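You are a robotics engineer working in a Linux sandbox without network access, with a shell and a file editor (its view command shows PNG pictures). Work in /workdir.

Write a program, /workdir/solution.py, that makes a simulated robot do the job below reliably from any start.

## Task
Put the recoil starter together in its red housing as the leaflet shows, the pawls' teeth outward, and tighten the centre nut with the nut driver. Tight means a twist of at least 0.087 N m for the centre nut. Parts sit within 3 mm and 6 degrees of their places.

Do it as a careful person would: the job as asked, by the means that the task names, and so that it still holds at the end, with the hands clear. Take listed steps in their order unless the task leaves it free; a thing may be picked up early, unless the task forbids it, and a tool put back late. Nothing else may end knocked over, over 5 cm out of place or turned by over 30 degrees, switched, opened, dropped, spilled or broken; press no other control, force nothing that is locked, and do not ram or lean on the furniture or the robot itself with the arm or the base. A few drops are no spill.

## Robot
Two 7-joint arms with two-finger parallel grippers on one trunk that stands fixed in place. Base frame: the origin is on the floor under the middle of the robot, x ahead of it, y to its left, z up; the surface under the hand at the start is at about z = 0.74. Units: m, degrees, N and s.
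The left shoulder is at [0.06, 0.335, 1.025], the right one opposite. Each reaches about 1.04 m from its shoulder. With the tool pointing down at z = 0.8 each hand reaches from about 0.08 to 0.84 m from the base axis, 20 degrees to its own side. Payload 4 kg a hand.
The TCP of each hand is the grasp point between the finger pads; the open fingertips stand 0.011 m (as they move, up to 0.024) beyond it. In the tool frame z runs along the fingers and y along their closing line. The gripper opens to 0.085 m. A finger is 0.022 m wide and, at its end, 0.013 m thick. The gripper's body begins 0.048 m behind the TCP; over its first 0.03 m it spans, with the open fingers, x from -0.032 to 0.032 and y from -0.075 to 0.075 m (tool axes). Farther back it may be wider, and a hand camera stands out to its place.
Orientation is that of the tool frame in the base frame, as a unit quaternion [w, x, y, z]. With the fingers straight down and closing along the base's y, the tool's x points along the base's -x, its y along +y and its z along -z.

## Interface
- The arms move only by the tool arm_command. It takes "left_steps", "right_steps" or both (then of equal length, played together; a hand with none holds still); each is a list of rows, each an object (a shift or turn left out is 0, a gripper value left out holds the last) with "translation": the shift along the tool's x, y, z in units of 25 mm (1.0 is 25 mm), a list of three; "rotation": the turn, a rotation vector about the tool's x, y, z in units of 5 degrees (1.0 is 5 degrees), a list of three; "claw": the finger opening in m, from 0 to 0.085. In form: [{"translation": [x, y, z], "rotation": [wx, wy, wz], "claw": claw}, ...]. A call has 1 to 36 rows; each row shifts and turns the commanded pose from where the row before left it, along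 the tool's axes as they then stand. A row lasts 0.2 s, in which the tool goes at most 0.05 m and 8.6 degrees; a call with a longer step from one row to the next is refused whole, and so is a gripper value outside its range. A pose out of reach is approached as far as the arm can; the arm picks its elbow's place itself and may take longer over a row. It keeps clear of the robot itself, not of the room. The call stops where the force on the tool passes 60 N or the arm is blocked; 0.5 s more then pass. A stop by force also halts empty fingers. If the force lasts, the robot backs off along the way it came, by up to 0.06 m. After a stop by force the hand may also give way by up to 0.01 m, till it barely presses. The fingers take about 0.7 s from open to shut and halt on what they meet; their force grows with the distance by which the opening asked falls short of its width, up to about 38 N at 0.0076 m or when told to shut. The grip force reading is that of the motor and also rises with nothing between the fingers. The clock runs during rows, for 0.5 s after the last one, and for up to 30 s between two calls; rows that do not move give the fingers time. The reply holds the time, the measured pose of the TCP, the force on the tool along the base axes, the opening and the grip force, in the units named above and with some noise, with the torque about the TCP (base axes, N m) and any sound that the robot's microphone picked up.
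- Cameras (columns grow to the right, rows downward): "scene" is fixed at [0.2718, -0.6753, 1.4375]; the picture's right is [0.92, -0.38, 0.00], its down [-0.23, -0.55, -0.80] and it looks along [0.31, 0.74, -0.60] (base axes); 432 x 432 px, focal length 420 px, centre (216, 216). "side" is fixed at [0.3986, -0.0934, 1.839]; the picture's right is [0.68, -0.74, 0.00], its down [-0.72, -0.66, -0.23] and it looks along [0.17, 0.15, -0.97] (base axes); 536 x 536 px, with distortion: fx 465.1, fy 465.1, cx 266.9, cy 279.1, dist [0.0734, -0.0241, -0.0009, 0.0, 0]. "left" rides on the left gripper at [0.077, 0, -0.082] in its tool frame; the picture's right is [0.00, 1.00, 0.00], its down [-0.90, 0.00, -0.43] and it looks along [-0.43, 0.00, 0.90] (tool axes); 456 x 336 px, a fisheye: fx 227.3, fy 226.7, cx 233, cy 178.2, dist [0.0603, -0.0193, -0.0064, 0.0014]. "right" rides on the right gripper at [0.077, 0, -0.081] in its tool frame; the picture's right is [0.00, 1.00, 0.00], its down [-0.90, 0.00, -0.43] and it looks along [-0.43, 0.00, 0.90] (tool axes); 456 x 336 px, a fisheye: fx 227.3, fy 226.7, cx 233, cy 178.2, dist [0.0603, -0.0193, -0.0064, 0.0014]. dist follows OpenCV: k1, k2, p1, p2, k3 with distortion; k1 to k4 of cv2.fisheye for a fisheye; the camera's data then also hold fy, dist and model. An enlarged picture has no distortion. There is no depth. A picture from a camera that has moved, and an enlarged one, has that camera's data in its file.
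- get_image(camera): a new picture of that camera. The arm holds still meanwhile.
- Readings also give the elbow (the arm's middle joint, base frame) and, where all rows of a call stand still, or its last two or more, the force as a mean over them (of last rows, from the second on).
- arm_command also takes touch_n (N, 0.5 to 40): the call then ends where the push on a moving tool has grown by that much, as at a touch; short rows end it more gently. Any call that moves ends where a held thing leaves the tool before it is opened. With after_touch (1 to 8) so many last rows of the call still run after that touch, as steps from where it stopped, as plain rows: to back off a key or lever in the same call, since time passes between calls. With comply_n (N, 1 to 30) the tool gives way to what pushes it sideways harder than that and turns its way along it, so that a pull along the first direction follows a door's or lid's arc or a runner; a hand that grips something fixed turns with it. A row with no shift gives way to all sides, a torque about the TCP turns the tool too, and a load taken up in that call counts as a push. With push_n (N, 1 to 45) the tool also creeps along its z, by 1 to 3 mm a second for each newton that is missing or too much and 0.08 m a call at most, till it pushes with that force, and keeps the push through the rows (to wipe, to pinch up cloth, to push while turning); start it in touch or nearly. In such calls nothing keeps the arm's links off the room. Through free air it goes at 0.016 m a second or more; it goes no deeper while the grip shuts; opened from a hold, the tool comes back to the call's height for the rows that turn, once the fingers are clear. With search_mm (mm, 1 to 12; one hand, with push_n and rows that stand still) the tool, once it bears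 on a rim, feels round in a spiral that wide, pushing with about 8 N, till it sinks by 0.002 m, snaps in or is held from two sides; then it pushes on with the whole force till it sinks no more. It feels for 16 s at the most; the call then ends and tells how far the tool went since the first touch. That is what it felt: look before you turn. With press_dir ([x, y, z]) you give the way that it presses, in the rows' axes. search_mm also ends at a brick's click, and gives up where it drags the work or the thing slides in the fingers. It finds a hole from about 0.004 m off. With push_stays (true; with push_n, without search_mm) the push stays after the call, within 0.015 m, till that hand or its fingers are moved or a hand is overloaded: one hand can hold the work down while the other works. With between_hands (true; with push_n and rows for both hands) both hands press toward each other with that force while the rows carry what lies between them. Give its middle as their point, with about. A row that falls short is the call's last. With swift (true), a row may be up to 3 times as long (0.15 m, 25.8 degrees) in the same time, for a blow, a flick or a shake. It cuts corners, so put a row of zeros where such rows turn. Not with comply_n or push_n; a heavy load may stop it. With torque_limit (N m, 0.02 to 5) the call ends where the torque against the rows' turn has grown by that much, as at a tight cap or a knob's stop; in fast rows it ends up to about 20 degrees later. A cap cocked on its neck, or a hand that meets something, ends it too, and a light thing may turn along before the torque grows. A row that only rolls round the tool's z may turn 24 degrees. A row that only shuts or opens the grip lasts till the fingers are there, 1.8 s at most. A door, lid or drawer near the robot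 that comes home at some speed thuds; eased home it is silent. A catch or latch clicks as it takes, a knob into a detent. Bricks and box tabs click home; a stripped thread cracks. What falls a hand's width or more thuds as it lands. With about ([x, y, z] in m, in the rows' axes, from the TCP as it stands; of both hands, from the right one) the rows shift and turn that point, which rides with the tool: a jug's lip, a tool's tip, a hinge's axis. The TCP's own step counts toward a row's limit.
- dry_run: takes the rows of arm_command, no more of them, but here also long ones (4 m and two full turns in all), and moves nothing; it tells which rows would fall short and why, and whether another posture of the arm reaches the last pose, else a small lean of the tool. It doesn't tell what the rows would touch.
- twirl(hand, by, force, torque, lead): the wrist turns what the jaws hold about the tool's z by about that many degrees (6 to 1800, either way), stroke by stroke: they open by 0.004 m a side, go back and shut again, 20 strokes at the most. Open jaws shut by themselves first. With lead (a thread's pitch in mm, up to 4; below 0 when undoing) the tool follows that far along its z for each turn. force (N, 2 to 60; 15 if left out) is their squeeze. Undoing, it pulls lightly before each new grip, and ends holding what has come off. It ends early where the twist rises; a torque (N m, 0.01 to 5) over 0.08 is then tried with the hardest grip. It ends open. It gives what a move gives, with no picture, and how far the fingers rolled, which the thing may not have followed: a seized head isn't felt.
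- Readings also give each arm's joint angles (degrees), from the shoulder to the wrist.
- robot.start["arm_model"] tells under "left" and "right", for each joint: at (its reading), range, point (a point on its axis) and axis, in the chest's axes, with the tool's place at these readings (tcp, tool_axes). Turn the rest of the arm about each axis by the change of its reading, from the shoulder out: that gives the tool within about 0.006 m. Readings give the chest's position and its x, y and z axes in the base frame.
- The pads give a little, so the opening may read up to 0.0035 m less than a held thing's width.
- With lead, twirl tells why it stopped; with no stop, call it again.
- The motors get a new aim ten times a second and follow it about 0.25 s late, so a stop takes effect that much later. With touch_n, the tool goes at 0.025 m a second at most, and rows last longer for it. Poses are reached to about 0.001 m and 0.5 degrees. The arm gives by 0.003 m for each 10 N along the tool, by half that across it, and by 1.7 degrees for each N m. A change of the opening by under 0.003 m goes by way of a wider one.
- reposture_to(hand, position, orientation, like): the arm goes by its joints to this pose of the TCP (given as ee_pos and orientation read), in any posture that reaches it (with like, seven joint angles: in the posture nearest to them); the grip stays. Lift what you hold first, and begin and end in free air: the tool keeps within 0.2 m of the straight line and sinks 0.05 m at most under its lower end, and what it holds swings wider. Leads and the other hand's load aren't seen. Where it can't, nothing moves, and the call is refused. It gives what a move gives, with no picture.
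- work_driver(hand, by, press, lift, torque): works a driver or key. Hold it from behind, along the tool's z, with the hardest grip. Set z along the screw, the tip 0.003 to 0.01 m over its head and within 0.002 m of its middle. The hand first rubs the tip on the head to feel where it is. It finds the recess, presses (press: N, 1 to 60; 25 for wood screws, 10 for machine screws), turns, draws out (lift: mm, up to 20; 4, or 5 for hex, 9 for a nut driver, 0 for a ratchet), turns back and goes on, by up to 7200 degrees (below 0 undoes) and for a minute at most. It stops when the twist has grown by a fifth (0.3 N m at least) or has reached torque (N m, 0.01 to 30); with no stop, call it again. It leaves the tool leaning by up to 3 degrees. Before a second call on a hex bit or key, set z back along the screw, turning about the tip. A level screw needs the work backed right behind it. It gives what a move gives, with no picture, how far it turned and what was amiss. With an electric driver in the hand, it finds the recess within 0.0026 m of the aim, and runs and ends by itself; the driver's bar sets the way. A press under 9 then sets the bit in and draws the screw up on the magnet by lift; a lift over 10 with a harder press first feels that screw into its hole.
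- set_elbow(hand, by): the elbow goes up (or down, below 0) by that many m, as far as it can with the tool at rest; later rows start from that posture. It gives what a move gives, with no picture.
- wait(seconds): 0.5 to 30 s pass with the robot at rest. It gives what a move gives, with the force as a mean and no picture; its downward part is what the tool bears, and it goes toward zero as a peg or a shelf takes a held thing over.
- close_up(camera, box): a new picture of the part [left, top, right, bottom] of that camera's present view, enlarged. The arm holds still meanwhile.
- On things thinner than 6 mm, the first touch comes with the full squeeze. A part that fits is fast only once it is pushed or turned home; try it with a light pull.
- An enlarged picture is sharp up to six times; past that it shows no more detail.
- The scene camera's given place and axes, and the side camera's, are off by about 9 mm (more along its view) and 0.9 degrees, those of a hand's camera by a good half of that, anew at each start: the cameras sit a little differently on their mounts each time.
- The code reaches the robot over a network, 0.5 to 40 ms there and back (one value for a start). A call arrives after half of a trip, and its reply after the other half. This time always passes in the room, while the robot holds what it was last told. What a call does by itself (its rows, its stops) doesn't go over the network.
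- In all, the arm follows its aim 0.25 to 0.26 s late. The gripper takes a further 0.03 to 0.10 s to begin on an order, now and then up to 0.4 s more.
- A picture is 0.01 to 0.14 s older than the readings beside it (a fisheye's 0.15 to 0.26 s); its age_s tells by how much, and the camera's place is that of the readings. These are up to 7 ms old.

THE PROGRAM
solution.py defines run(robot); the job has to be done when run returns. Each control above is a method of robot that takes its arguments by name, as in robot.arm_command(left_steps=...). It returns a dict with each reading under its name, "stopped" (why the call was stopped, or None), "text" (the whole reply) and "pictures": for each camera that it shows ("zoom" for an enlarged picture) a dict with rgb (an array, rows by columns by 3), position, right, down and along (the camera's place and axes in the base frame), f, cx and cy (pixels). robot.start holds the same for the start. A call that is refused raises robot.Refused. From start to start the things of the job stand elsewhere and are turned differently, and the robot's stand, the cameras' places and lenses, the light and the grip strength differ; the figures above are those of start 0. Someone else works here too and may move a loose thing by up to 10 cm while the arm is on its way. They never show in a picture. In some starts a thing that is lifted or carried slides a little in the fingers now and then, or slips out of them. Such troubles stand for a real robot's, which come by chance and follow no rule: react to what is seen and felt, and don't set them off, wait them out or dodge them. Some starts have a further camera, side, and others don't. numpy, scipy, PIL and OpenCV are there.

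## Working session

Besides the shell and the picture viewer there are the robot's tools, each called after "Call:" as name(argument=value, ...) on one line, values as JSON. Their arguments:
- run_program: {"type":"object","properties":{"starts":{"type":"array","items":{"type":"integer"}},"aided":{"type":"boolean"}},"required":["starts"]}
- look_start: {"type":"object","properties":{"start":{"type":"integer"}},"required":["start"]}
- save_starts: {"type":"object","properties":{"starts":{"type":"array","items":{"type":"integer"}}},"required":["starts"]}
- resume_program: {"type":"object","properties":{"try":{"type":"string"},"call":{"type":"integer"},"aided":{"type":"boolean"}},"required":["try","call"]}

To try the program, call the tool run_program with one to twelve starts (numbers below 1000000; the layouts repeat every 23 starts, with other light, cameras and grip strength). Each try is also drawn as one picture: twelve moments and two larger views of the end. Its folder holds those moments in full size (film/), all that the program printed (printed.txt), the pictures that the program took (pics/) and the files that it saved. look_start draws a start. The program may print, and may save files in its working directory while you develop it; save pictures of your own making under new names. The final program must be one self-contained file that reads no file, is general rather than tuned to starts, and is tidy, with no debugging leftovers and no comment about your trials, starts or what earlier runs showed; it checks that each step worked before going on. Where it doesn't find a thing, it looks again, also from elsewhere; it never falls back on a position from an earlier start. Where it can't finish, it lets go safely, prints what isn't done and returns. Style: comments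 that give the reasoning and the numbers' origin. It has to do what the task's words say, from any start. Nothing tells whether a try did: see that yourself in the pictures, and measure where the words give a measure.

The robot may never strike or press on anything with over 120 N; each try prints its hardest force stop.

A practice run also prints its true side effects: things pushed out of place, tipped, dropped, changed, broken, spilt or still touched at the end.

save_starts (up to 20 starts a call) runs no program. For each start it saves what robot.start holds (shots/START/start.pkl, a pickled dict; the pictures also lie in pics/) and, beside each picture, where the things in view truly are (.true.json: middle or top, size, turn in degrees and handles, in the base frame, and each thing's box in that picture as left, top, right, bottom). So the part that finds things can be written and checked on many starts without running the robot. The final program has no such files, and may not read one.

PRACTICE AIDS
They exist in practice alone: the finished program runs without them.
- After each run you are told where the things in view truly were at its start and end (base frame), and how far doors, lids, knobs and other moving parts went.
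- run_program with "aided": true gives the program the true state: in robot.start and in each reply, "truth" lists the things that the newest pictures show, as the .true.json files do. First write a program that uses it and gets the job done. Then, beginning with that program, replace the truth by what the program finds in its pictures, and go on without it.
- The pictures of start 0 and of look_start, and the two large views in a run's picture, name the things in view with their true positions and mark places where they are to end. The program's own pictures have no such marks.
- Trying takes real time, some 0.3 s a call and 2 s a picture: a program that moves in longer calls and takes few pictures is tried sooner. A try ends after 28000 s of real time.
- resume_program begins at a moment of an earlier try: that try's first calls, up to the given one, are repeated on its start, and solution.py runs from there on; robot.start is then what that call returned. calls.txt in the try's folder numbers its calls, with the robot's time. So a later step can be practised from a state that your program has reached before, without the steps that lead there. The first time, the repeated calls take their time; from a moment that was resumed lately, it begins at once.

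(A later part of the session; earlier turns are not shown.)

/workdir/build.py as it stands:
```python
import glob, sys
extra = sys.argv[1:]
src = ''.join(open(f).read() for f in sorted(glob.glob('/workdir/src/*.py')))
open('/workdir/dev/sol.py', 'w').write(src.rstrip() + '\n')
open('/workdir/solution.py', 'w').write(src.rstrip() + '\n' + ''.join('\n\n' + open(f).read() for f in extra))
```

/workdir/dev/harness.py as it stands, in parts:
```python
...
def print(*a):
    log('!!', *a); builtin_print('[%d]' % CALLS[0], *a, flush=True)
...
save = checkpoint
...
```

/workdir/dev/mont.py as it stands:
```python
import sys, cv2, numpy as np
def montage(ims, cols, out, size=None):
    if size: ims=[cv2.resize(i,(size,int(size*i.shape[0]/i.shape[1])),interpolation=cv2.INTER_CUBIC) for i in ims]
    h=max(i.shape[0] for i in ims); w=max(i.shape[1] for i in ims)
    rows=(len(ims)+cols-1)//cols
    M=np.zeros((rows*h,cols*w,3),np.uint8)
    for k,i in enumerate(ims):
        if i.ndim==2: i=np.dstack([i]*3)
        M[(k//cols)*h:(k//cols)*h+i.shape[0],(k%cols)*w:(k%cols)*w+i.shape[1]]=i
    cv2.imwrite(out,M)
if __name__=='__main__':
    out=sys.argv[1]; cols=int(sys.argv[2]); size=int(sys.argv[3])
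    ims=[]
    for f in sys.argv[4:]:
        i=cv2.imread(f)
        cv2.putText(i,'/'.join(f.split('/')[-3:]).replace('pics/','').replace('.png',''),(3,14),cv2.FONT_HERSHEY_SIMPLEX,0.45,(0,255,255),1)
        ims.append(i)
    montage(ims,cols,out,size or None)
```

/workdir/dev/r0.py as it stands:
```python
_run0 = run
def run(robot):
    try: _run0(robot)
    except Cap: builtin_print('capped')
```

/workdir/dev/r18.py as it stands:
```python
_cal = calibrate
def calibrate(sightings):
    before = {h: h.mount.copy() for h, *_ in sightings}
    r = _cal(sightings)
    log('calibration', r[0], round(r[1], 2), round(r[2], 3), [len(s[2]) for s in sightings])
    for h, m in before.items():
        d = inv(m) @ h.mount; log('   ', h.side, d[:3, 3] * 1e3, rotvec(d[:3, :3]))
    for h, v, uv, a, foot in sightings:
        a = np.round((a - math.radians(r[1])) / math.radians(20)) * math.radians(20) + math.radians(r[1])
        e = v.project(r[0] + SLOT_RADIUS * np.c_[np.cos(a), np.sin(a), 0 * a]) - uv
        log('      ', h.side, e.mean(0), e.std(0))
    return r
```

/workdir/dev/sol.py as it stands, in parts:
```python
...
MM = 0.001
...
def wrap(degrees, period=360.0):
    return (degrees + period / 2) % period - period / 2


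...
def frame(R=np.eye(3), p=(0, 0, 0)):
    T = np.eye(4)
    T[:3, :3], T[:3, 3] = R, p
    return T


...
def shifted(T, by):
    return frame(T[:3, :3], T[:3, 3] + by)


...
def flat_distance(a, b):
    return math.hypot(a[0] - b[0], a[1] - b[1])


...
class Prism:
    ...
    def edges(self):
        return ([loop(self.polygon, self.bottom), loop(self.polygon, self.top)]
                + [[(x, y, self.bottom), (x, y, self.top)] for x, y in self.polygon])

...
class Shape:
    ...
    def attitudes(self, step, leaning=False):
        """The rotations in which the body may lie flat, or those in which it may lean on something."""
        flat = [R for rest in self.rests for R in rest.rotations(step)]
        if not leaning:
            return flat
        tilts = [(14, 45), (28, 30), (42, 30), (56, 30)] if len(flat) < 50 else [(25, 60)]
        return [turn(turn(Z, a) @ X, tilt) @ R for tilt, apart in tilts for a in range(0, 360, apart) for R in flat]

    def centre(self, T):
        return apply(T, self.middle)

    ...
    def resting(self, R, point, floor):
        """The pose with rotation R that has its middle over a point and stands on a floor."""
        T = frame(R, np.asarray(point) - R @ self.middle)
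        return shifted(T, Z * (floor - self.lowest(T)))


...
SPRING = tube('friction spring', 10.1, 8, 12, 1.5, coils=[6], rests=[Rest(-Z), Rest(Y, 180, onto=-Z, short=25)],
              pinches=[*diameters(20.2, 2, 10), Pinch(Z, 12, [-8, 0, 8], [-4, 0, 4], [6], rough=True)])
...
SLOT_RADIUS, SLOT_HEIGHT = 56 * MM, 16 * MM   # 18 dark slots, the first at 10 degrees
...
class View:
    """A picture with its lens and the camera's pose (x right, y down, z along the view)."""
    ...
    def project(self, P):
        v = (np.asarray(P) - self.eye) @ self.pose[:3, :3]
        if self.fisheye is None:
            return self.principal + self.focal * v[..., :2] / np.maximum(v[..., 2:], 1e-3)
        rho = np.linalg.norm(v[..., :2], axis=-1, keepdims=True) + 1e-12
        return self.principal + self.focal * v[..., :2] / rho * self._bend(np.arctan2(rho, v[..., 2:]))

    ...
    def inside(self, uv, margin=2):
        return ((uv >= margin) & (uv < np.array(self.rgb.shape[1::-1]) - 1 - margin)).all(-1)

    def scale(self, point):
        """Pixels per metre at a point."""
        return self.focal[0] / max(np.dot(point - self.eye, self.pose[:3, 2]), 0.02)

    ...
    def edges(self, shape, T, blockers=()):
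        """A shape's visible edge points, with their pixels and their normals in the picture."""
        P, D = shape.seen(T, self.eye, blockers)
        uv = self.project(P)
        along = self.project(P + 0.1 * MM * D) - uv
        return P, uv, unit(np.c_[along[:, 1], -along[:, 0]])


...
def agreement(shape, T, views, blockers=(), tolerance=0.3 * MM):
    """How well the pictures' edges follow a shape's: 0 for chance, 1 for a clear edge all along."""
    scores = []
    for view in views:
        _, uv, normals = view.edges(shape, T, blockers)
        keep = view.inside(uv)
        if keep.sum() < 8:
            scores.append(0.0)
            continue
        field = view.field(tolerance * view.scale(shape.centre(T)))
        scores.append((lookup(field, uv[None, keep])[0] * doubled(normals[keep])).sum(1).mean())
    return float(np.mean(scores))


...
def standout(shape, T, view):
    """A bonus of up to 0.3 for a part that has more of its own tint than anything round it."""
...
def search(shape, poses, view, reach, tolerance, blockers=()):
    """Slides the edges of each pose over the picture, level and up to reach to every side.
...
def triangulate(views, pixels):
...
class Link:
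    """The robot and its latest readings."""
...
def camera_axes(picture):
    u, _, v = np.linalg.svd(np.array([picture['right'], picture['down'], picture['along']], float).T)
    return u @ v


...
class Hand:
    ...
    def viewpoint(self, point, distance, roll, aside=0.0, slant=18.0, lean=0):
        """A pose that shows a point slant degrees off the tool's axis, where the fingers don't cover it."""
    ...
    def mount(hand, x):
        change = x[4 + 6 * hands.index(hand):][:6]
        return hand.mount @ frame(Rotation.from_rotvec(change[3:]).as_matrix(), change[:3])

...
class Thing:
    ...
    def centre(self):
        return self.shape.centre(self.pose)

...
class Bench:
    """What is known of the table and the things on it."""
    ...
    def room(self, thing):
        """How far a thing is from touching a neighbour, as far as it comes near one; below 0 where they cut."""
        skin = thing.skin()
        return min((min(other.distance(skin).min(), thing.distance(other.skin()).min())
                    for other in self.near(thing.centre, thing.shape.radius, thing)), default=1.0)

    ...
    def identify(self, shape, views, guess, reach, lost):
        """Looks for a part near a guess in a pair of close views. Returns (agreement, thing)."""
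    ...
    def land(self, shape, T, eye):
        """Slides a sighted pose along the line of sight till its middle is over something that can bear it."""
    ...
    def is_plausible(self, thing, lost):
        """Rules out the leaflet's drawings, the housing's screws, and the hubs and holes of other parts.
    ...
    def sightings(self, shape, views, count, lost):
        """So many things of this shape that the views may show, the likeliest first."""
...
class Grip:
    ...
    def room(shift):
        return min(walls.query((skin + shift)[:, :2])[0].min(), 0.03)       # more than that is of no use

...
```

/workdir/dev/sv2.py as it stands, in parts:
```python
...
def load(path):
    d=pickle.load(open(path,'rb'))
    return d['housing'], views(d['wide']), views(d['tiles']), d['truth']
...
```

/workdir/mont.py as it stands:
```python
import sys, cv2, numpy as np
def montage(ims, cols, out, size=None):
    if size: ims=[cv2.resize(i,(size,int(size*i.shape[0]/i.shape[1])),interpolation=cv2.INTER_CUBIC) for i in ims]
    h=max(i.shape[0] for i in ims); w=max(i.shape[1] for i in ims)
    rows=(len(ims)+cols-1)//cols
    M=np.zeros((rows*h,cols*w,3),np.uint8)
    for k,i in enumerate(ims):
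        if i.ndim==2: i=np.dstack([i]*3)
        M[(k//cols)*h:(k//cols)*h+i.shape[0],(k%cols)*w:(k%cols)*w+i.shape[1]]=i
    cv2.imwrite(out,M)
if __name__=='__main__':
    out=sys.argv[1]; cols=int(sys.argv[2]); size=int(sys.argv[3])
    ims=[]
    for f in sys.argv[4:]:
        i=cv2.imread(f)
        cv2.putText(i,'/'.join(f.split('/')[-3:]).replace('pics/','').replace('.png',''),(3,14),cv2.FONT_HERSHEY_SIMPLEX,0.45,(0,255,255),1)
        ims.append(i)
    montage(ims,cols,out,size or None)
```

```bash
cd /workdir; P=runs/060_start20/pics; ls $P | grep png | sed -n 36,130p | tr '\n' ' '; echo; sed -n 53,150p runs/060_start20/calls.txt | awk '{printf "%s@%s%s ", $1,$2,($4=="close_up"?"Z":"")}'; echo; echo; ls runs/060_start22/pics | grep png | sed -n 36,180p | tr '\n' ' '
```

```text
060_zoom.png 061_zoom.png 065_zoom.png 067_zoom.png 071_zoom.png 074_zoom.png 078_zoom.png 080_zoom.png 084_zoom.png 086_zoom.png 089_zoom.png 091_zoom.png 094_zoom.png 096_zoom.png 099_zoom.png 101_zoom.png 105_zoom.png 107_zoom.png 110_zoom.png 112_zoom.png 114_zoom.png 124_zoom.png 126_zoom.png 129_zoom.png 138_zoom.png 140_zoom.png 143_zoom.png 149_zoom.png 158_zoom.png 165_zoom.png 176_zoom.png 178_zoom.png 181_zoom.png 188_zoom.png 198_zoom.png 200_zoom.png 204_zoom.png 211_zoom.png 222_zoom.png 224_zoom.png 227_zoom.png 235_zoom.png 243_zoom.png 245_zoom.png 248_zoom.png 254_zoom.png 264_zoom.png 266_zoom.png 268_zoom.png 274_zoom.png 285_zoom.png 287_zoom.png 289_zoom.png 295_zoom.png 304_zoom.png 307_zoom.png 309_zoom.png 317_zoom.png 325_zoom.png 328_zoom.png 330_zoom.png 332_zoom.png 334_zoom.png 340_zoom.png 356_zoom.png 358_zoom.png 372_zoom.png 374_zoom.png 376_zoom.png 378_zoom.png 389_zoom.png 391_zoom.png 394_zoom.png 396_zoom.png 398_zoom.png 408_zoom.png 409_zoom.png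 410_zoom.png 411_zoom.png 428_zoom.png 429_zoom.png 430_zoom.png 431_zoom.png 446_zoom.png 447_zoom.png 448_zoom.png 449_zoom.png 471_zoom.png 473_zoom.png 476_zoom.png 478_zoom.png 
53@94.0 54@96.5 55@96.6Z 56@98.5 57@98.6Z 58@109.0 59@113.3 60@113.3Z 61@115.5 62@115.5Z 63@120.8 64@124.1 65@124.2Z 66@126.1 67@126.2Z 68@136.8 69@141.1 70@141.1Z 71@143.1 72@143.1Z 73@147.9 74@147.9Z 75@149.8 76@149.9Z 77@170.6 78@170.6Z 79@172.6 80@172.6Z 81@201.6 82@201.7Z 83@203.6 84@203.7Z 85@219.4 86@224.4 87@224.5Z 88@226.4 89@226.5Z 90@234.4 91@234.4Z 92@236.4 93@236.4Z 94@245.6 95@245.7Z 96@246.7 97@247.7 98@248.6 99@249.5 100@250.5 101@252.4 102@253.1 103@256.9 104@256.9Z 105@259.1 106@259.1Z 107@268.2 108@268.3Z 109@270.1 110@271.2 111@272.2 112@273.4 113@274.4 114@275.5 115@276.3 116@280.2 117@280.3Z 118@282.2 119@282.3Z 120@292.3 121@292.3Z 122@293.4 123@294.3 124@295.3 125@296.4 126@300.4 127@300.4Z 128@302.1 129@303.6 130@304.3 131@305.1 132@306.4 133@307.6 134@314.3 135@314.3Z 136@315.4 137@316.7 138@317.7 139@318.6 140@319.5 141@323.9 142@324.0Z 143@325.0 144@325.9 145@326.7 146@328.4 147@329.2 148@331.9 149@332.9 150@334.0 

060_zoom.png 061_zoom.png 065_zoom.png 067_zoom.png 071_zoom.png 073_zoom.png 077_zoom.png 080_zoom.png 084_zoom.png 086_zoom.png 089_zoom.png 091_zoom.png 094_zoom.png 096_zoom.png 099_zoom.png 101_zoom.png 104_zoom.png 106_zoom.png 109_zoom.png 111_zoom.png 113_zoom.png 116_zoom.png 119_zoom.png 121_zoom.png 124_zoom.png 126_zoom.png 129_zoom.png 131_zoom.png 133_zoom.png 136_zoom.png 138_zoom.png 141_zoom.png 144_zoom.png 146_zoom.png 149_zoom.png 151_zoom.png 154_zoom.png 156_zoom.png 158_zoom.png 161_zoom.png 164_zoom.png 166_zoom.png 169_zoom.png 177_zoom.png 187_zoom.png 189_zoom.png 193_zoom.png 199_zoom.png 209_zoom.png 211_zoom.png 215_zoom.png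 221_zoom.png 231_zoom.png 233_zoom.png 237_zoom.png 243_zoom.png 251_zoom.png 253_zoom.png 255_zoom.png 262_zoom.png 270_zoom.png 272_zoom.png 274_zoom.png 281_zoom.png 290_zoom.png 292_zoom.png 295_zoom.png 299_zoom.png 301_zoom.png 303_left.png 304_zoom.png 305_zoom.png 306_zoom.png 308_left.png 309_zoom.png 310_zoom.png 311_zoom.png 313_left.png 314_zoom.png 315_zoom.png 316_zoom.png 319_right.png 320_zoom.png 321_zoom.png 322_zoom.png 325_right.png 326_zoom.png 327_zoom.png 328_zoom.png 330_right.png 331_zoom.png 332_zoom.png 333_zoom.png 335_zoom.png 338_zoom.png 341_zoom.png 343_zoom.png 345_zoom.png 347_zoom.png 350_zoom.png 352_zoom.png 354_zoom.png 356_zoom.png 359_zoom.png 361_zoom.png 364_zoom.png 366_zoom.png 368_zoom.png 370_zoom.png 372_zoom.png 374_zoom.png 377_zoom.png 379_zoom.png 382_zoom.png 384_zoom.png 386_left.png 387_zoom.png 388_zoom.png 389_zoom.png 391_left.png 392_zoom.png 393_zoom.png 394_zoom.png 396_left.png 397_zoom.png 398_zoom.png 399_zoom.png 402_right.png 403_zoom.png 404_zoom.png 405_zoom.png 407_right.png 408_zoom.png 409_zoom.png 410_zoom.png 412_right.png 413_zoom.png 414_zoom.png 415_zoom.png 417_zoom.png 419_zoom.png 423_zoom.png 430_zoom.png 439_zoom.png 441_zoom.png 
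```

```bash
cd /workdir; P=runs/060_start20/pics; python3 mont.py v/m20.png 6 260 $(for n in 105 107 110 112 114 124 126 129 138 140 143 149; do echo $P/${n}_zoom.png; done); P=runs/060_start22/pics; python3 mont.py v/m22.png 9 178 $(for n in 104 106 109 111 113 116 119 121 124 126 129 131 133 136 138 141 144 146 149 151 154 156 158 161 164 166 295 299 301 335 338 341 343 345 347 350 352 354 356 359 361 364 366 368 370 372 374 377 379 382 384 417 419 423; do echo $P/${n}_zoom.png; done)
```

```text
(no output)
```

View /workdir/v/m20.png

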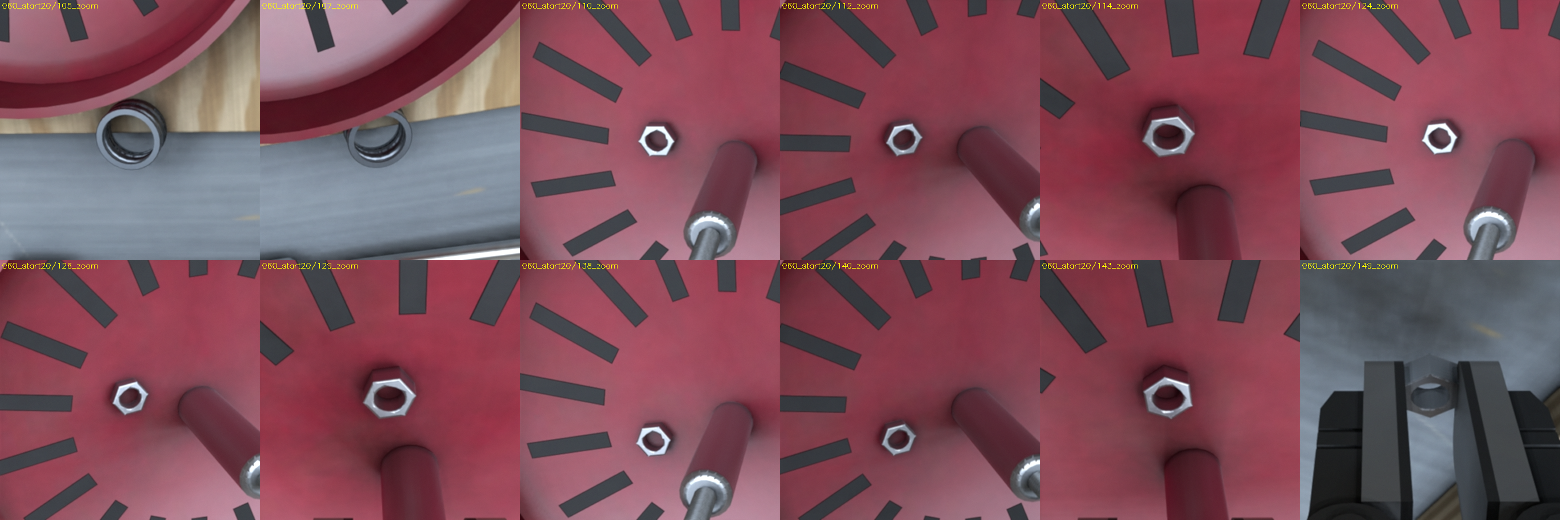

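View /workdir/v/m22.png

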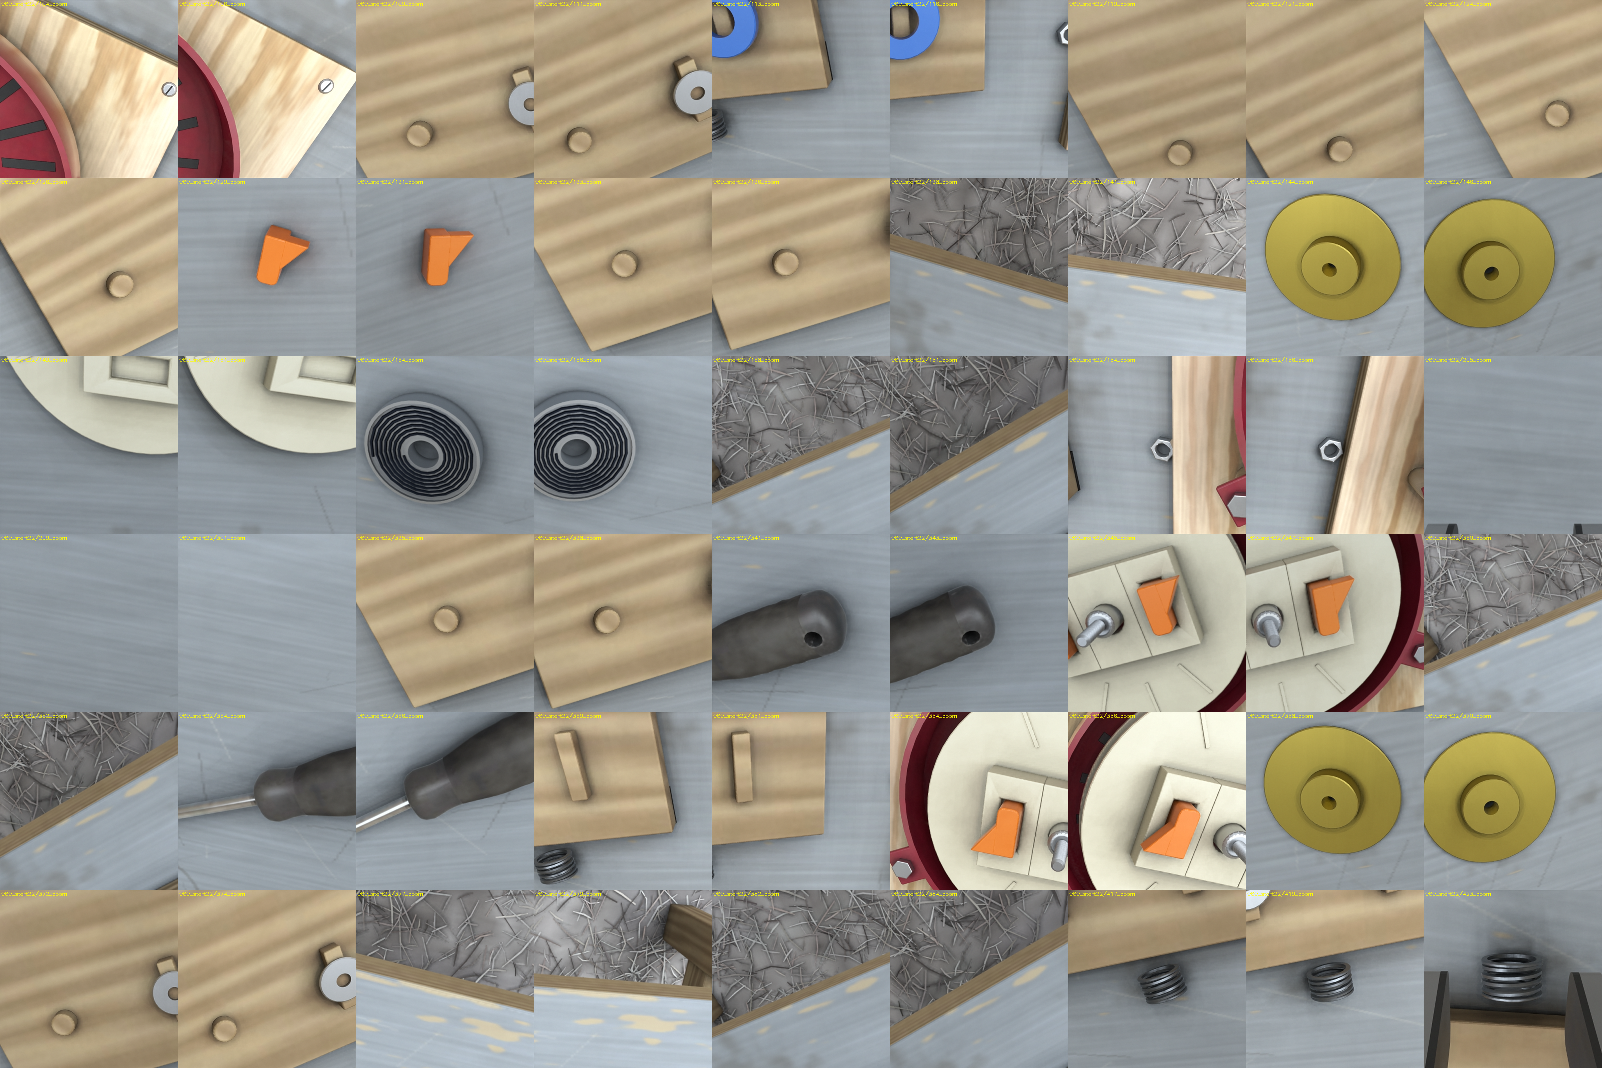

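```bash
cd /workdir; python3 build.py dev/harness.py dev/r0.py; timeout 570 python3 dev/replay.py runs/060_start22 22 73 2>&1 | tail -50 | cut -c1-200
```

```text
[57 0]   leaning? 0.65 0.65 0 [0.5711, 0.2433, 0.7555]
[57 0] inspect rope reel 0.65 [0.5693, 0.2432, 0.7549] 0 0 [] 
[62 0] inspect guide plate 0.75 [0.7701, -0.3026, 0.746] 0 0 [] 
[67 0]   coils 0.9463
[67 0] inspect spring cassette 0.77 [0.8461, 0.2818, 0.746] 0 0 [] 
[67 0] confirm nut driver [1.9]
[72 0] inspect blue washer 0.8 [0.6337, -0.2075, 0.7664] 0 0 [] 
[76 0]   leaning? 0.69 0.69 18 [0.641, -0.2664, 0.7651]
[76 0] inspect steel washer 0.69 [0.6409, -0.2665, 0.7649] 0 0 [] 
[80 0] inspect pawl 0.75 [0.5307, -0.308, 0.7632] 0 0 [] 
[84 0]   leaning? 0.38 0.67 12 [0.5288, -0.3059, 0.763]
[84 0] inspect pawl 0.0 [0.5288, -0.3059, 0.763] 0 12 [] 
[86 0] REPLAY OFF 104_zoom.png 0.3038
[88 0] REPLAY OFF 106_zoom.png 0.2561
[88 0] inspect pawl 0.0 [0.7606, -0.1565, 0.7474] 0 0 [] 
[90 0] REPLAY OFF 109_zoom.png 0.3484
[92 0] REPLAY OFF 111_zoom.png 0.322
[92 0] inspect pawl 0.0 [0.5297, 0.074, 0.7594] 0 0 [] 
[94 0] REPLAY OFF 113_zoom.png 0.1205
[96 0] REPLAY OFF 116_zoom.png 0.1171
[96 0] inspect pawl 0.0 [0.6272, -0.3017, 0.7632] 0 0 [] 
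[98 0] REPLAY OFF 119_zoom.png 0.0255
[100 0]   leaning? 0.27 0.24 25 [0.6198, -0.3486, 0.7631]
[100 0] inspect pawl 0.0 [0.6215, -0.3394, 0.7831] 5 5 [] 
[104 0] inspect pawl 0.18 [0.6111, -0.3239, 0.7629] 5 4 [] 
[106 0] REPLAY OFF 129_zoom.png 0.167
[108 0] REPLAY OFF 131_zoom.png 0.2033
[108 0] inspect pawl 0.0 [0.6125, -0.2884, 0.7632] 0 0 [] 
[110 0] REPLAY OFF 133_zoom.png 0.2336
[112 0] REPLAY OFF 136_zoom.png 0.2241
[112 0] inspect pawl 0.0 [0.5506, -0.0919, 0.7594] 0 0 [] 
[114 0] REPLAY OFF 138_zoom.png 0.2668
[116 0] REPLAY OFF 141_zoom.png 0.2378
[116 0] inspect pawl 0.0 [0.528, -0.3652, 0.7632] 0 0 [] 
[118 0] REPLAY OFF 144_zoom.png 0.146
[120 0] REPLAY OFF 146_zoom.png 0.1593
[120 0] inspect pawl 0.0 [0.6112, -0.2624, 0.7632] 0 0 [] 
[123 0] REPLAY OFF 149_zoom.png 0.1728
[125 0] REPLAY OFF 151_zoom.png 0.1679
[125 0] inspect friction spring 0.0 [0.8393, 0.2745, 0.758] 0 0 [] 
[128 0] REPLAY OFF 154_zoom.png 0.5974
[130 0] REPLAY OFF 156_zoom.png 0.5949
[130 0] inspect friction spring 0.0 [0.6481, -0.3233, 0.7697] 0 0 [] 
[132 0] REPLAY OFF 158_zoom.png 0.173
[134 0] REPLAY OFF 161_zoom.png 0.239
[134 0] inspect friction spring 0.0 [0.6409, -0.047, 0.762] 0 0 [] 
[137 0] REPLAY OFF 164_zoom.png 0.1765
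[139 0] REPLAY OFF 166_zoom.png 0.1796
[139 0] inspect friction spring 0.0 [0.6387, 0.0472, 0.762] 0 0 [] 
```

```bash
cd /workdir; python3 build.py dev/harness.py dev/r0.py dev/r18.py; for r in 20 22; do timeout 500 python3 dev/replay.py runs/060_start$r $r 9 2>&1 | tail -30 | cut -c1-200; sed -n 1,22p runs/060_start$r/calls.txt | awk '{printf "%s@%s%s ", $1,$2,($4=="close_up"?"Z":"")}'; echo; for n in $(ls runs/060_start$r/pics | grep 'zoom.json' | head -8); do grep -o '"age_s": [0-9.]*' runs/060_start$r/pics/$n; done | tr '\n' ' '; echo; done
```

```text
[21 0] calibration [0.6055, 0.0004, 0.7552] -10.58 0.219 [17, 17, 17, 17, 18, 17, 17, 17]
[21 0]     right [-7.89 -1.96  4.88] [0.06 0.02 0.71]
[21 0]     left [-8.48  1.15 -3.5 ] [-0.51 -0.27  0.5 ]
[21 0]        right [0.82 0.11] [0.2  0.22]
[21 0]        right [-0.43 -0.38] [0.31 0.31]
[21 0]        right [-0.13  0.42] [0.17 0.22]
[21 0]        right [ 0.04 -0.14] [0.23 0.19]
[21 0]        left [-0.13  1.09] [0.06 0.14]
[21 0]        left [-0.07 -0.23] [0.19 0.2 ]
[21 0]        left [ 0.35 -0.18] [0.14 0.12]
[21 0]        left [-0.04 -0.03] [0.13 0.1 ]
[21 0] CHECKPOINT 14 cpu 3

1@2.3 2@4.7 3@8.9 4@8.9 5@11.3 6@11.3Z 7@15.8 8@15.8Z 9@20.2 10@20.3Z 11@24.2 12@24.2Z 13@27.7 14@31.8 15@31.9Z 16@36.3 17@36.3Z 18@40.8 19@40.8Z 20@44.6 21@44.6Z 22@50.3 
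"age_s": 0.213 "age_s": 0.217 "age_s": 0.205 "age_s": 0.201 "age_s": 0.228 "age_s": 0.226 "age_s": 0.237 "age_s": 0.25 
[21 0] calibration [0.6046, -0.0001, 0.756] 8.9 0.146 [17, 17, 17, 18, 17, 17, 17, 18]
[21 0]     right [-2.6  -1.91  3.35] [-0.7  -0.79  0.56]
[21 0]     left [ 6.48  2.62 -3.92] [-0.21 -0.43  1.07]
[21 0]        right [-0.56 -0.16] [0.16 0.14]
[21 0]        right [0.45 0.29] [0.33 0.29]
[21 0]        right [ 0.06 -0.13] [0.09 0.19]
[21 0]        right [0.01 0.06] [0.12 0.14]
[21 0]        left [ 0.09 -0.15] [0.15 0.13]
[21 0]        left [0.17 0.15] [0.34 0.43]
[21 0]        left [-0.53  0.03] [0.12 0.13]
[21 0]        left [0.07 0.02] [0.13 0.11]
[21 0] CHECKPOINT 14 cpu 4

1@3.9 2@6.3 3@10.4 4@10.4 5@12.8 6@12.8Z 7@17.1 8@17.1Z 9@21.5 10@21.5Z 11@25.3 12@25.3Z 13@29.6 14@33.7 15@33.7Z 16@38.1 17@38.1Z 18@42.6 19@42.6Z 20@46.4 21@46.4Z 22@52.1 
"age_s": 0.195 "age_s": 0.181 "age_s": 0.191 "age_s": 0.198 "age_s": 0.208 "age_s": 0.205 "age_s": 0.208 "age_s": 0.215 
```

```bash
cd /workdir; cat > dev/t16.py <<'EOF'
from sv2 import *
import types, copy
start=pickle.load(open('shots/21/start.pkl','rb'))
link=Link(types.SimpleNamespace(start=start))
rng=np.random.default_rng(0)
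def trial(views, middle):
    hands=[Hand(link,s) for s in ('right','left')]; sightings=[]; truth={}
    for h in hands:
        truth[h]=h.mount@frame(Rotation.from_rotvec(rng.normal(0,.4,3),degrees=True).as_matrix(), rng.normal(0,.003,3))
        for roll,lean,distance,aside,slant in views:
            T=h.viewpoint(middle,distance,roll,aside=aside,lean=lean,slant=slant)
            rep=frame(T[:3,:3]@h.camera_turn,T[:3,3])
            pic=dict(rgb=np.zeros((456,456,3),np.uint8),f=700,cx=228,cy=228)
            a=np.radians(np.arange(10,360,20))
            uv=View(pic,rep@truth[h]).project(middle+SLOT_RADIUS*np.c_[np.cos(a),np.sin(a),0*a])+rng.normal(0,.2,(18,2))
            rep=rep@frame(Rotation.from_rotvec(rng.normal(0,.025,3),degrees=True).as_matrix(), rng.normal(0,.0001,3))
            v=View(pic,rep@h.mount); v.reported=rep
            sightings.append((h,v,uv,a,middle+rng.normal(0,.002,3)))
    m,head,miss=calibrate(sightings)
    errs=[]
    for h in hands:     # where a close pair puts a point, and how far its two rays miss each other
        p=np.array([.6,h.sign*.3,.75]); vs=[];px=[]
        for aside in (-14,14):
            T=h.viewpoint(p,.24,15,aside=aside); rep=frame(T[:3,:3]@h.camera_turn,T[:3,3])
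            px.append(View(pic,rep@truth[h]).project(p)); vs.append(View(pic,rep@h.mount))
        q=triangulate(vs,px); errs.append([*(q-p)*1e3, np.linalg.norm(vs[0].project(q)-px[0])/vs[0].scale(p)*1e3])
    return [wrap(head-10,20), miss, *(m-middle)*1e3, *errs[0]]
SETS={'now':[(20,0,.26,0,20),(110,25,.25,0,20),(200,0,.25,0,20),(110,0,.3,0,20)],
 '4 aside':[(20,0,.26,-16,20),(110,25,.25,0,20),(200,0,.25,16,20),(110,0,.3,16,20)],
 '6':[(20,0,.26,-16,20),(20,0,.26,16,20),(110,25,.25,0,20),(200,0,.25,0,20),(110,0,.3,-16,20),(110,0,.3,16,20)],
 '6b':[(20,0,.26,-16,20),(20,0,.26,16,20),(110,25,.25,0,20),(200,0,.25,16,20),(200,0,.25,-16,20),(110,0,.3,0,20)],
 '6c':[(20,0,.25,-18,18),(20,0,.25,18,18),(110,25,.25,0,20),(200,0,.25,18,18),(200,0,.25,-18,18),(110,0,.3,0,5)],
}
for name,views in SETS.items():
    r=np.array([trial(views,np.array([.605,0,.756])) for _ in range(40)])
    print(name.ljust(8), np.sqrt((r**2).mean(0)).round(2))
EOF
python3 dev/t16.py
```

```text
now      [0.27 0.19 0.05 0.05 0.3  0.09 0.09 0.32 0.26]
4 aside  [0.08 0.18 0.09 0.05 0.32 0.1  0.09 0.36 0.07]
6        [0.03 0.21 0.04 0.04 0.22 0.1  0.07 0.26 0.03]
6b       [0.03 0.21 0.05 0.04 0.26 0.08 0.07 0.3  0.04]
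6c       [0.03 0.21 0.04 0.04 0.25 0.07 0.06 0.31 0.04]
```

```bash
cd /workdir; cp v/replay/survey_52.pkl v/survey22.pkl; cut -c1-60 runs/060_start22/pics/295_zoom.json runs/060_start22/pics/154_zoom.json; cat > dev/t17.py <<'EOF'
from sv2 import *
from PIL import Image
import glob
d=pickle.load(open('v/survey22.pkl','rb')); H,wide,tiles,_=load('v/survey22.pkl')
k=pickle.load(open('v/replay/look_123.pkl' if 0 else sorted(glob.glob('v/replay/look_*.pkl'),key=lambda p:int(p.split('_')[-1][:-4]))[-1],'rb'))
SH={v.name:v for v in list(globals().values()) if isinstance(v,Shape)}
B=Bench(H)
for n,T,m,s in k['things'][1:]:
    B.things.append(Thing(SH[n],T)); print(n,B.things[-1].centre)
true=np.array([.693,-.231,.75])
spots=sorted(B.spots(SPRING,tiles,False),key=lambda s:-s[0])
for i,(m,T,v) in enumerate(spots):
    th=B.land(SPRING,T,v.eye)
    if i<14 or flat_distance(th.centre,true)<.02: print(i,round(m,2),th.centre,SPRING.rests.index(th.rest),B.is_plausible(th,False),round(B.room(th)*1e3,1), round(standout(SPRING,T,v),2), round(agreement(SPRING,T,[v],tolerance=.8*MM),2))
ims=[]
for v in tiles:
    uv=v.project(true)
    if v.inside(uv,20):
        T=max((SPRING.resting(R,true,.74) for R in SPRING.attitudes(5)),key=lambda T:agreement(SPRING,T,[v],tolerance=.8*MM)); print(uv,agreement(SPRING,T,[v],tolerance=.8*MM),standout(SPRING,T,v))
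        u=uv.astype(int); im=np.pad(v.rgb,((60,60),(60,60),(0,0)))[u[1]:u[1]+120,u[0]:u[0]+120]; im=cv2.resize(im,None,fx=4,fy=4,interpolation=cv2.INTER_CUBIC); ims.append(im.copy())
        for p in v.edges(SPRING,T)[1]: cv2.circle(im,tuple(((p-u+60+.5)*4).astype(int)),1,(255,255,0),-1)
        ims.append(im)
Image.fromarray(np.hstack(ims)).save('v/a.png')
EOF
python3 dev/t17.py
```

```text
{"position": [0.7397, 0.2715, 0.8787], "right": [-0.1397, 0.
{"position": [0.7204, 0.3329, 0.9642], "right": [-0.2096, 0.
leaflet [ 1.056 -0.01   0.831]
holder [ 0.591 -0.271  0.752]
rope reel [0.569 0.243 0.755]
guide plate [ 0.77  -0.303  0.746]
spring cassette [0.846 0.282 0.746]
nut driver [0.801 0.002 0.754]
blue washer [ 0.634 -0.208  0.766]
steel washer [ 0.641 -0.267  0.765]
pawl [ 0.531 -0.308  0.763]
0 0.61 [0.839 0.275 0.758] 0 True -0.0 -0.01 0.78
1 0.58 [0.565 0.249 0.746] 0 True -7.0 0.3 0.56
2 0.51 [ 0.648 -0.323  0.77 ] 0 True -0.2 0.16 0.49
3 0.49 [ 0.636 -0.21   0.77 ] 0 False -1.9 0.21 0.59
4 0.48 [ 0.641 -0.047  0.766] 1 True -0.0 0.24 0.5
5 0.48 [0.639 0.047 0.766] 1 True -0.0 0.25 0.49
6 0.47 [0.842 0.253 0.762] 1 True -0.0 0.06 0.59
7 0.47 [0.755 0.096 0.779] 0 False -1.7 0.28 0.41
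8 0.45 [ 0.623 -0.057  0.766] 1 True -0.0 0.25 0.56
9 0.44 [ 0.438 -0.086  0.746] 0 True 1000.0 0.14 0.34
10 0.42 [0.618 0.051 0.766] 1 True -0.0 0.0 0.58
11 0.42 [0.786 0.025 0.777] 1 False -0.8 -0.04 0.57
12 0.39 [0.632 0.216 0.766] 1 True -0.3 0.12 0.5
13 0.38 [ 0.385 -0.004  0.75 ] 1 False 1000.0 -0.01 0.44
[334.584 158.541] 0.42153004942508865 0.04298198223114014
```

View /workdir/v/a.png

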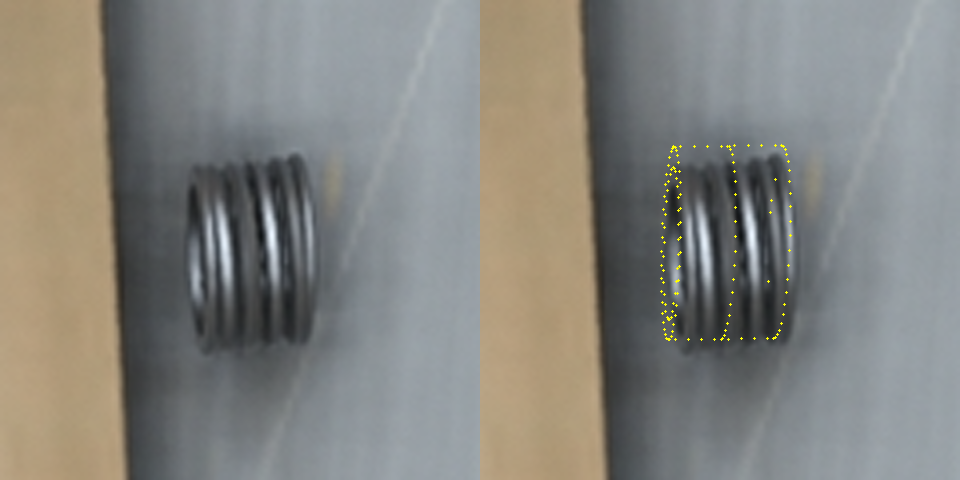

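```bash
cd /workdir; cat >> dev/t17.py <<'EOF'
v=[v for v in tiles if v.inside(v.project(true),20)][0]
shape=SPRING; tol=.8*MM; step=min(15, math.degrees(3 * tol / shape.radius))
poses=[shape.resting(R, v.target, B.table + 6 * MM) for R in shape.attitudes(step)]
maps,shifts=search(shape,poses,v,v.radius,tol); best=maps.max(0)
peaks=np.argwhere((best >= cv2.dilate(best, np.ones((9, 9), np.uint8))) & (best > 0.3)); peaks=sorted(peaks,key=lambda p:-best[tuple(p)])
print(len(peaks),[round(float(best[tuple(p)]),2) for p in peaks[::10]])
for i,p in enumerate(peaks):
    k=maps[:,p[0],p[1]].argmax(); T=shifted(poses[k],shifts[tuple(p)])
    if flat_distance(shape.centre(T),true)<.015: print(i,best[tuple(p)],k,shape.centre(T), standout(shape,T,v))
Image.fromarray(np.hstack([v.rgb, np.dstack([cv2.resize(np.clip(best*400,0,255).astype(np.uint8),v.rgb.shape[1::-1])]*3)])).save('v/a.png')
EOF
python3 dev/t17.py | tail -8
```

```text
[334.584 158.541] 0.42153004942508865 0.04298198223114014
234 [0.71, 0.56, 0.54, 0.53, 0.51, 0.51, 0.5, 0.49, 0.48, 0.46, 0.45, 0.44, 0.42, 0.41, 0.39, 0.38, 0.37, 0.36, 0.34, 0.34, 0.33, 0.32, 0.31, 0.3]
86 0.4742268 8 [ 0.686 -0.236  0.756] 0.023497343063354492
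115 0.42909798 0 [ 0.694 -0.231  0.752] 0.04816246032714844
119 0.41931206 8 [ 0.684 -0.242  0.756] 0.022387027740478516
133 0.40132338 8 [ 0.691 -0.237  0.756] 0.05874621868133545
147 0.3845037 8 [ 0.703 -0.232  0.756] -0.027136802673339844
148 0.38421524 8 [ 0.69  -0.242  0.756] 0.0644146203994751
```

View /workdir/v/a.png

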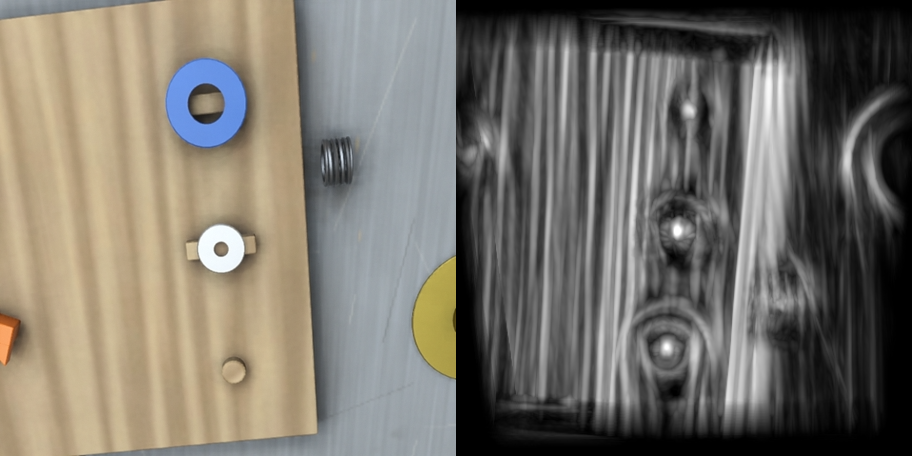

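```bash
cd /workdir; cp v/replay/state_21.pkl v/state22.pkl; cp $(ls -t v/replay/look_1*.pkl | head -1) v/look22.pkl; cat > dev/t18.py <<'EOF'
from sv2 import *
from PIL import Image
import json
st=pickle.load(open('v/state22.pkl','rb')); k=pickle.load(open('v/look22.pkl','rb')); start=pickle.load(open('shots/22/start.pkl','rb'))
SH={v.name:v for v in list(globals().values()) if isinstance(v,Shape)}
B=Bench(st['things'][0][1])
for n,T,m,s in k['things'][1:]: B.things.append(Thing(SH[n],T))
def view(n, side):
    path=f'runs/060_start22/pics/{n}_zoom'; d=json.load(open(path+'.json')); d['rgb']=np.array(Image.open(path+'.png'))
    p=start['pictures'][side]; p0=camera_axes(p).T@(np.array(p['position'])-start[side+'_ee_pos']); axes=camera_axes(d)
    return View(d, frame(axes, np.array(d['position'])-axes@p0)@st['hands'][side][0])
for names,side,guess in (((154,156),'left',(.839,.275,.758)),((417,419),'right',(.693,-.231,.75))):
    vs=[view(n,side) for n in names]
    for lost in (False,True):
        s,t=B.identify(SPRING,vs,np.array(guess),(20 if lost else 12)*MM,lost); print(s,t.centre,SPRING.rests.index(t.rest),t.tilt,B.room(t),agreement(SPRING,t.pose,vs),[standout(SPRING,t.pose,v) for v in vs])
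EOF
python3 dev/t18.py; grep -h 'inspect friction' runs/*/log.txt | awk '{print $6, $10, $11}' | sort | awk '$1>0.3' | tr '\n' ';'
```

```text
  leaning? 0.63 0.77 34 [0.845 0.282 0.751]
0.0 [0.845 0.282 0.751] 0 33.54373126483888 -0.0035244145310261 0.7836165268958157 [-0.09505784511566162, -0.07947146892547607]
  leaning? 0.63 0.78 27 [0.845 0.281 0.752]
0.7835393727568887 [0.845 0.281 0.752] 0 27.388683541306182 -0.0035206445730953783 0.8055055759997782 [-0.10096216201782227, -0.18165123462677002]
  leaning? 0.55 0.55 15 [ 0.693 -0.228  0.747]
0.5535769546073961 [ 0.691 -0.228  0.75 ] 1 9.521211517734152e-05 0.0069535553851172265 0.47794353097777464 [0.19437909126281738, 0.22662949562072754]
  leaning? 0.55 0.56 55 [ 0.692 -0.229  0.749]
0.5535769546073688 [ 0.691 -0.228  0.75 ] 1 9.521211517701401e-05 0.0069535553851173375 0.47794353097777287 [0.19437909126281738, 0.22662949562072754]
0.35 1 ;0.41 1 13;0.69 1 0;0.7 1 0;0.72 1 0;0.74 1 ;0.74 1 0;0.75 1 0;0.75 1 0;0.78 0 0;0.78 0 0;0.79 0 0;0.81 0 0;0.83 0 0;0.83 0 0;0.83 0 0;0.83 0 0;0.83 0 0;0.84 0 0;0.84 0 0;0.84 0 0;0.84 0 0;0.85 0 ;0.85 0 ;0.85 0 0;0.85 0 0;0.85 0 0;0.86 0 ;0.86 0 ;0.86 0 ;0.86 0 0;0.87 0 0;0.87 0 0;0.88 0 ;0.88 0 0;0.88 0 0;0.88 0 0;0.88 0 0;0.89 0 ;0.89 0 0;0.89 0 0;0.89 0 0;0.89 0 0;0.89 0 0;0.89 0 0;0.89 0 0;0.89 0 0;0.89 0 0;0.89 0 0;0.89 0 0;0.89 0 0;0.9 0 ;0.9 0 ;0.9 0 ;0.9 0 ;0.9 0 0;0.9 0 0;0.9 0 0;0.9 0 0;0.9 0 0;0.9 0 0;0.9 0 0;0.9 0 0;0.9 0 0;0.91 0 0;0.91 0 0;0.91 0 0;0.91 0 0;0.93 0 0;
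```

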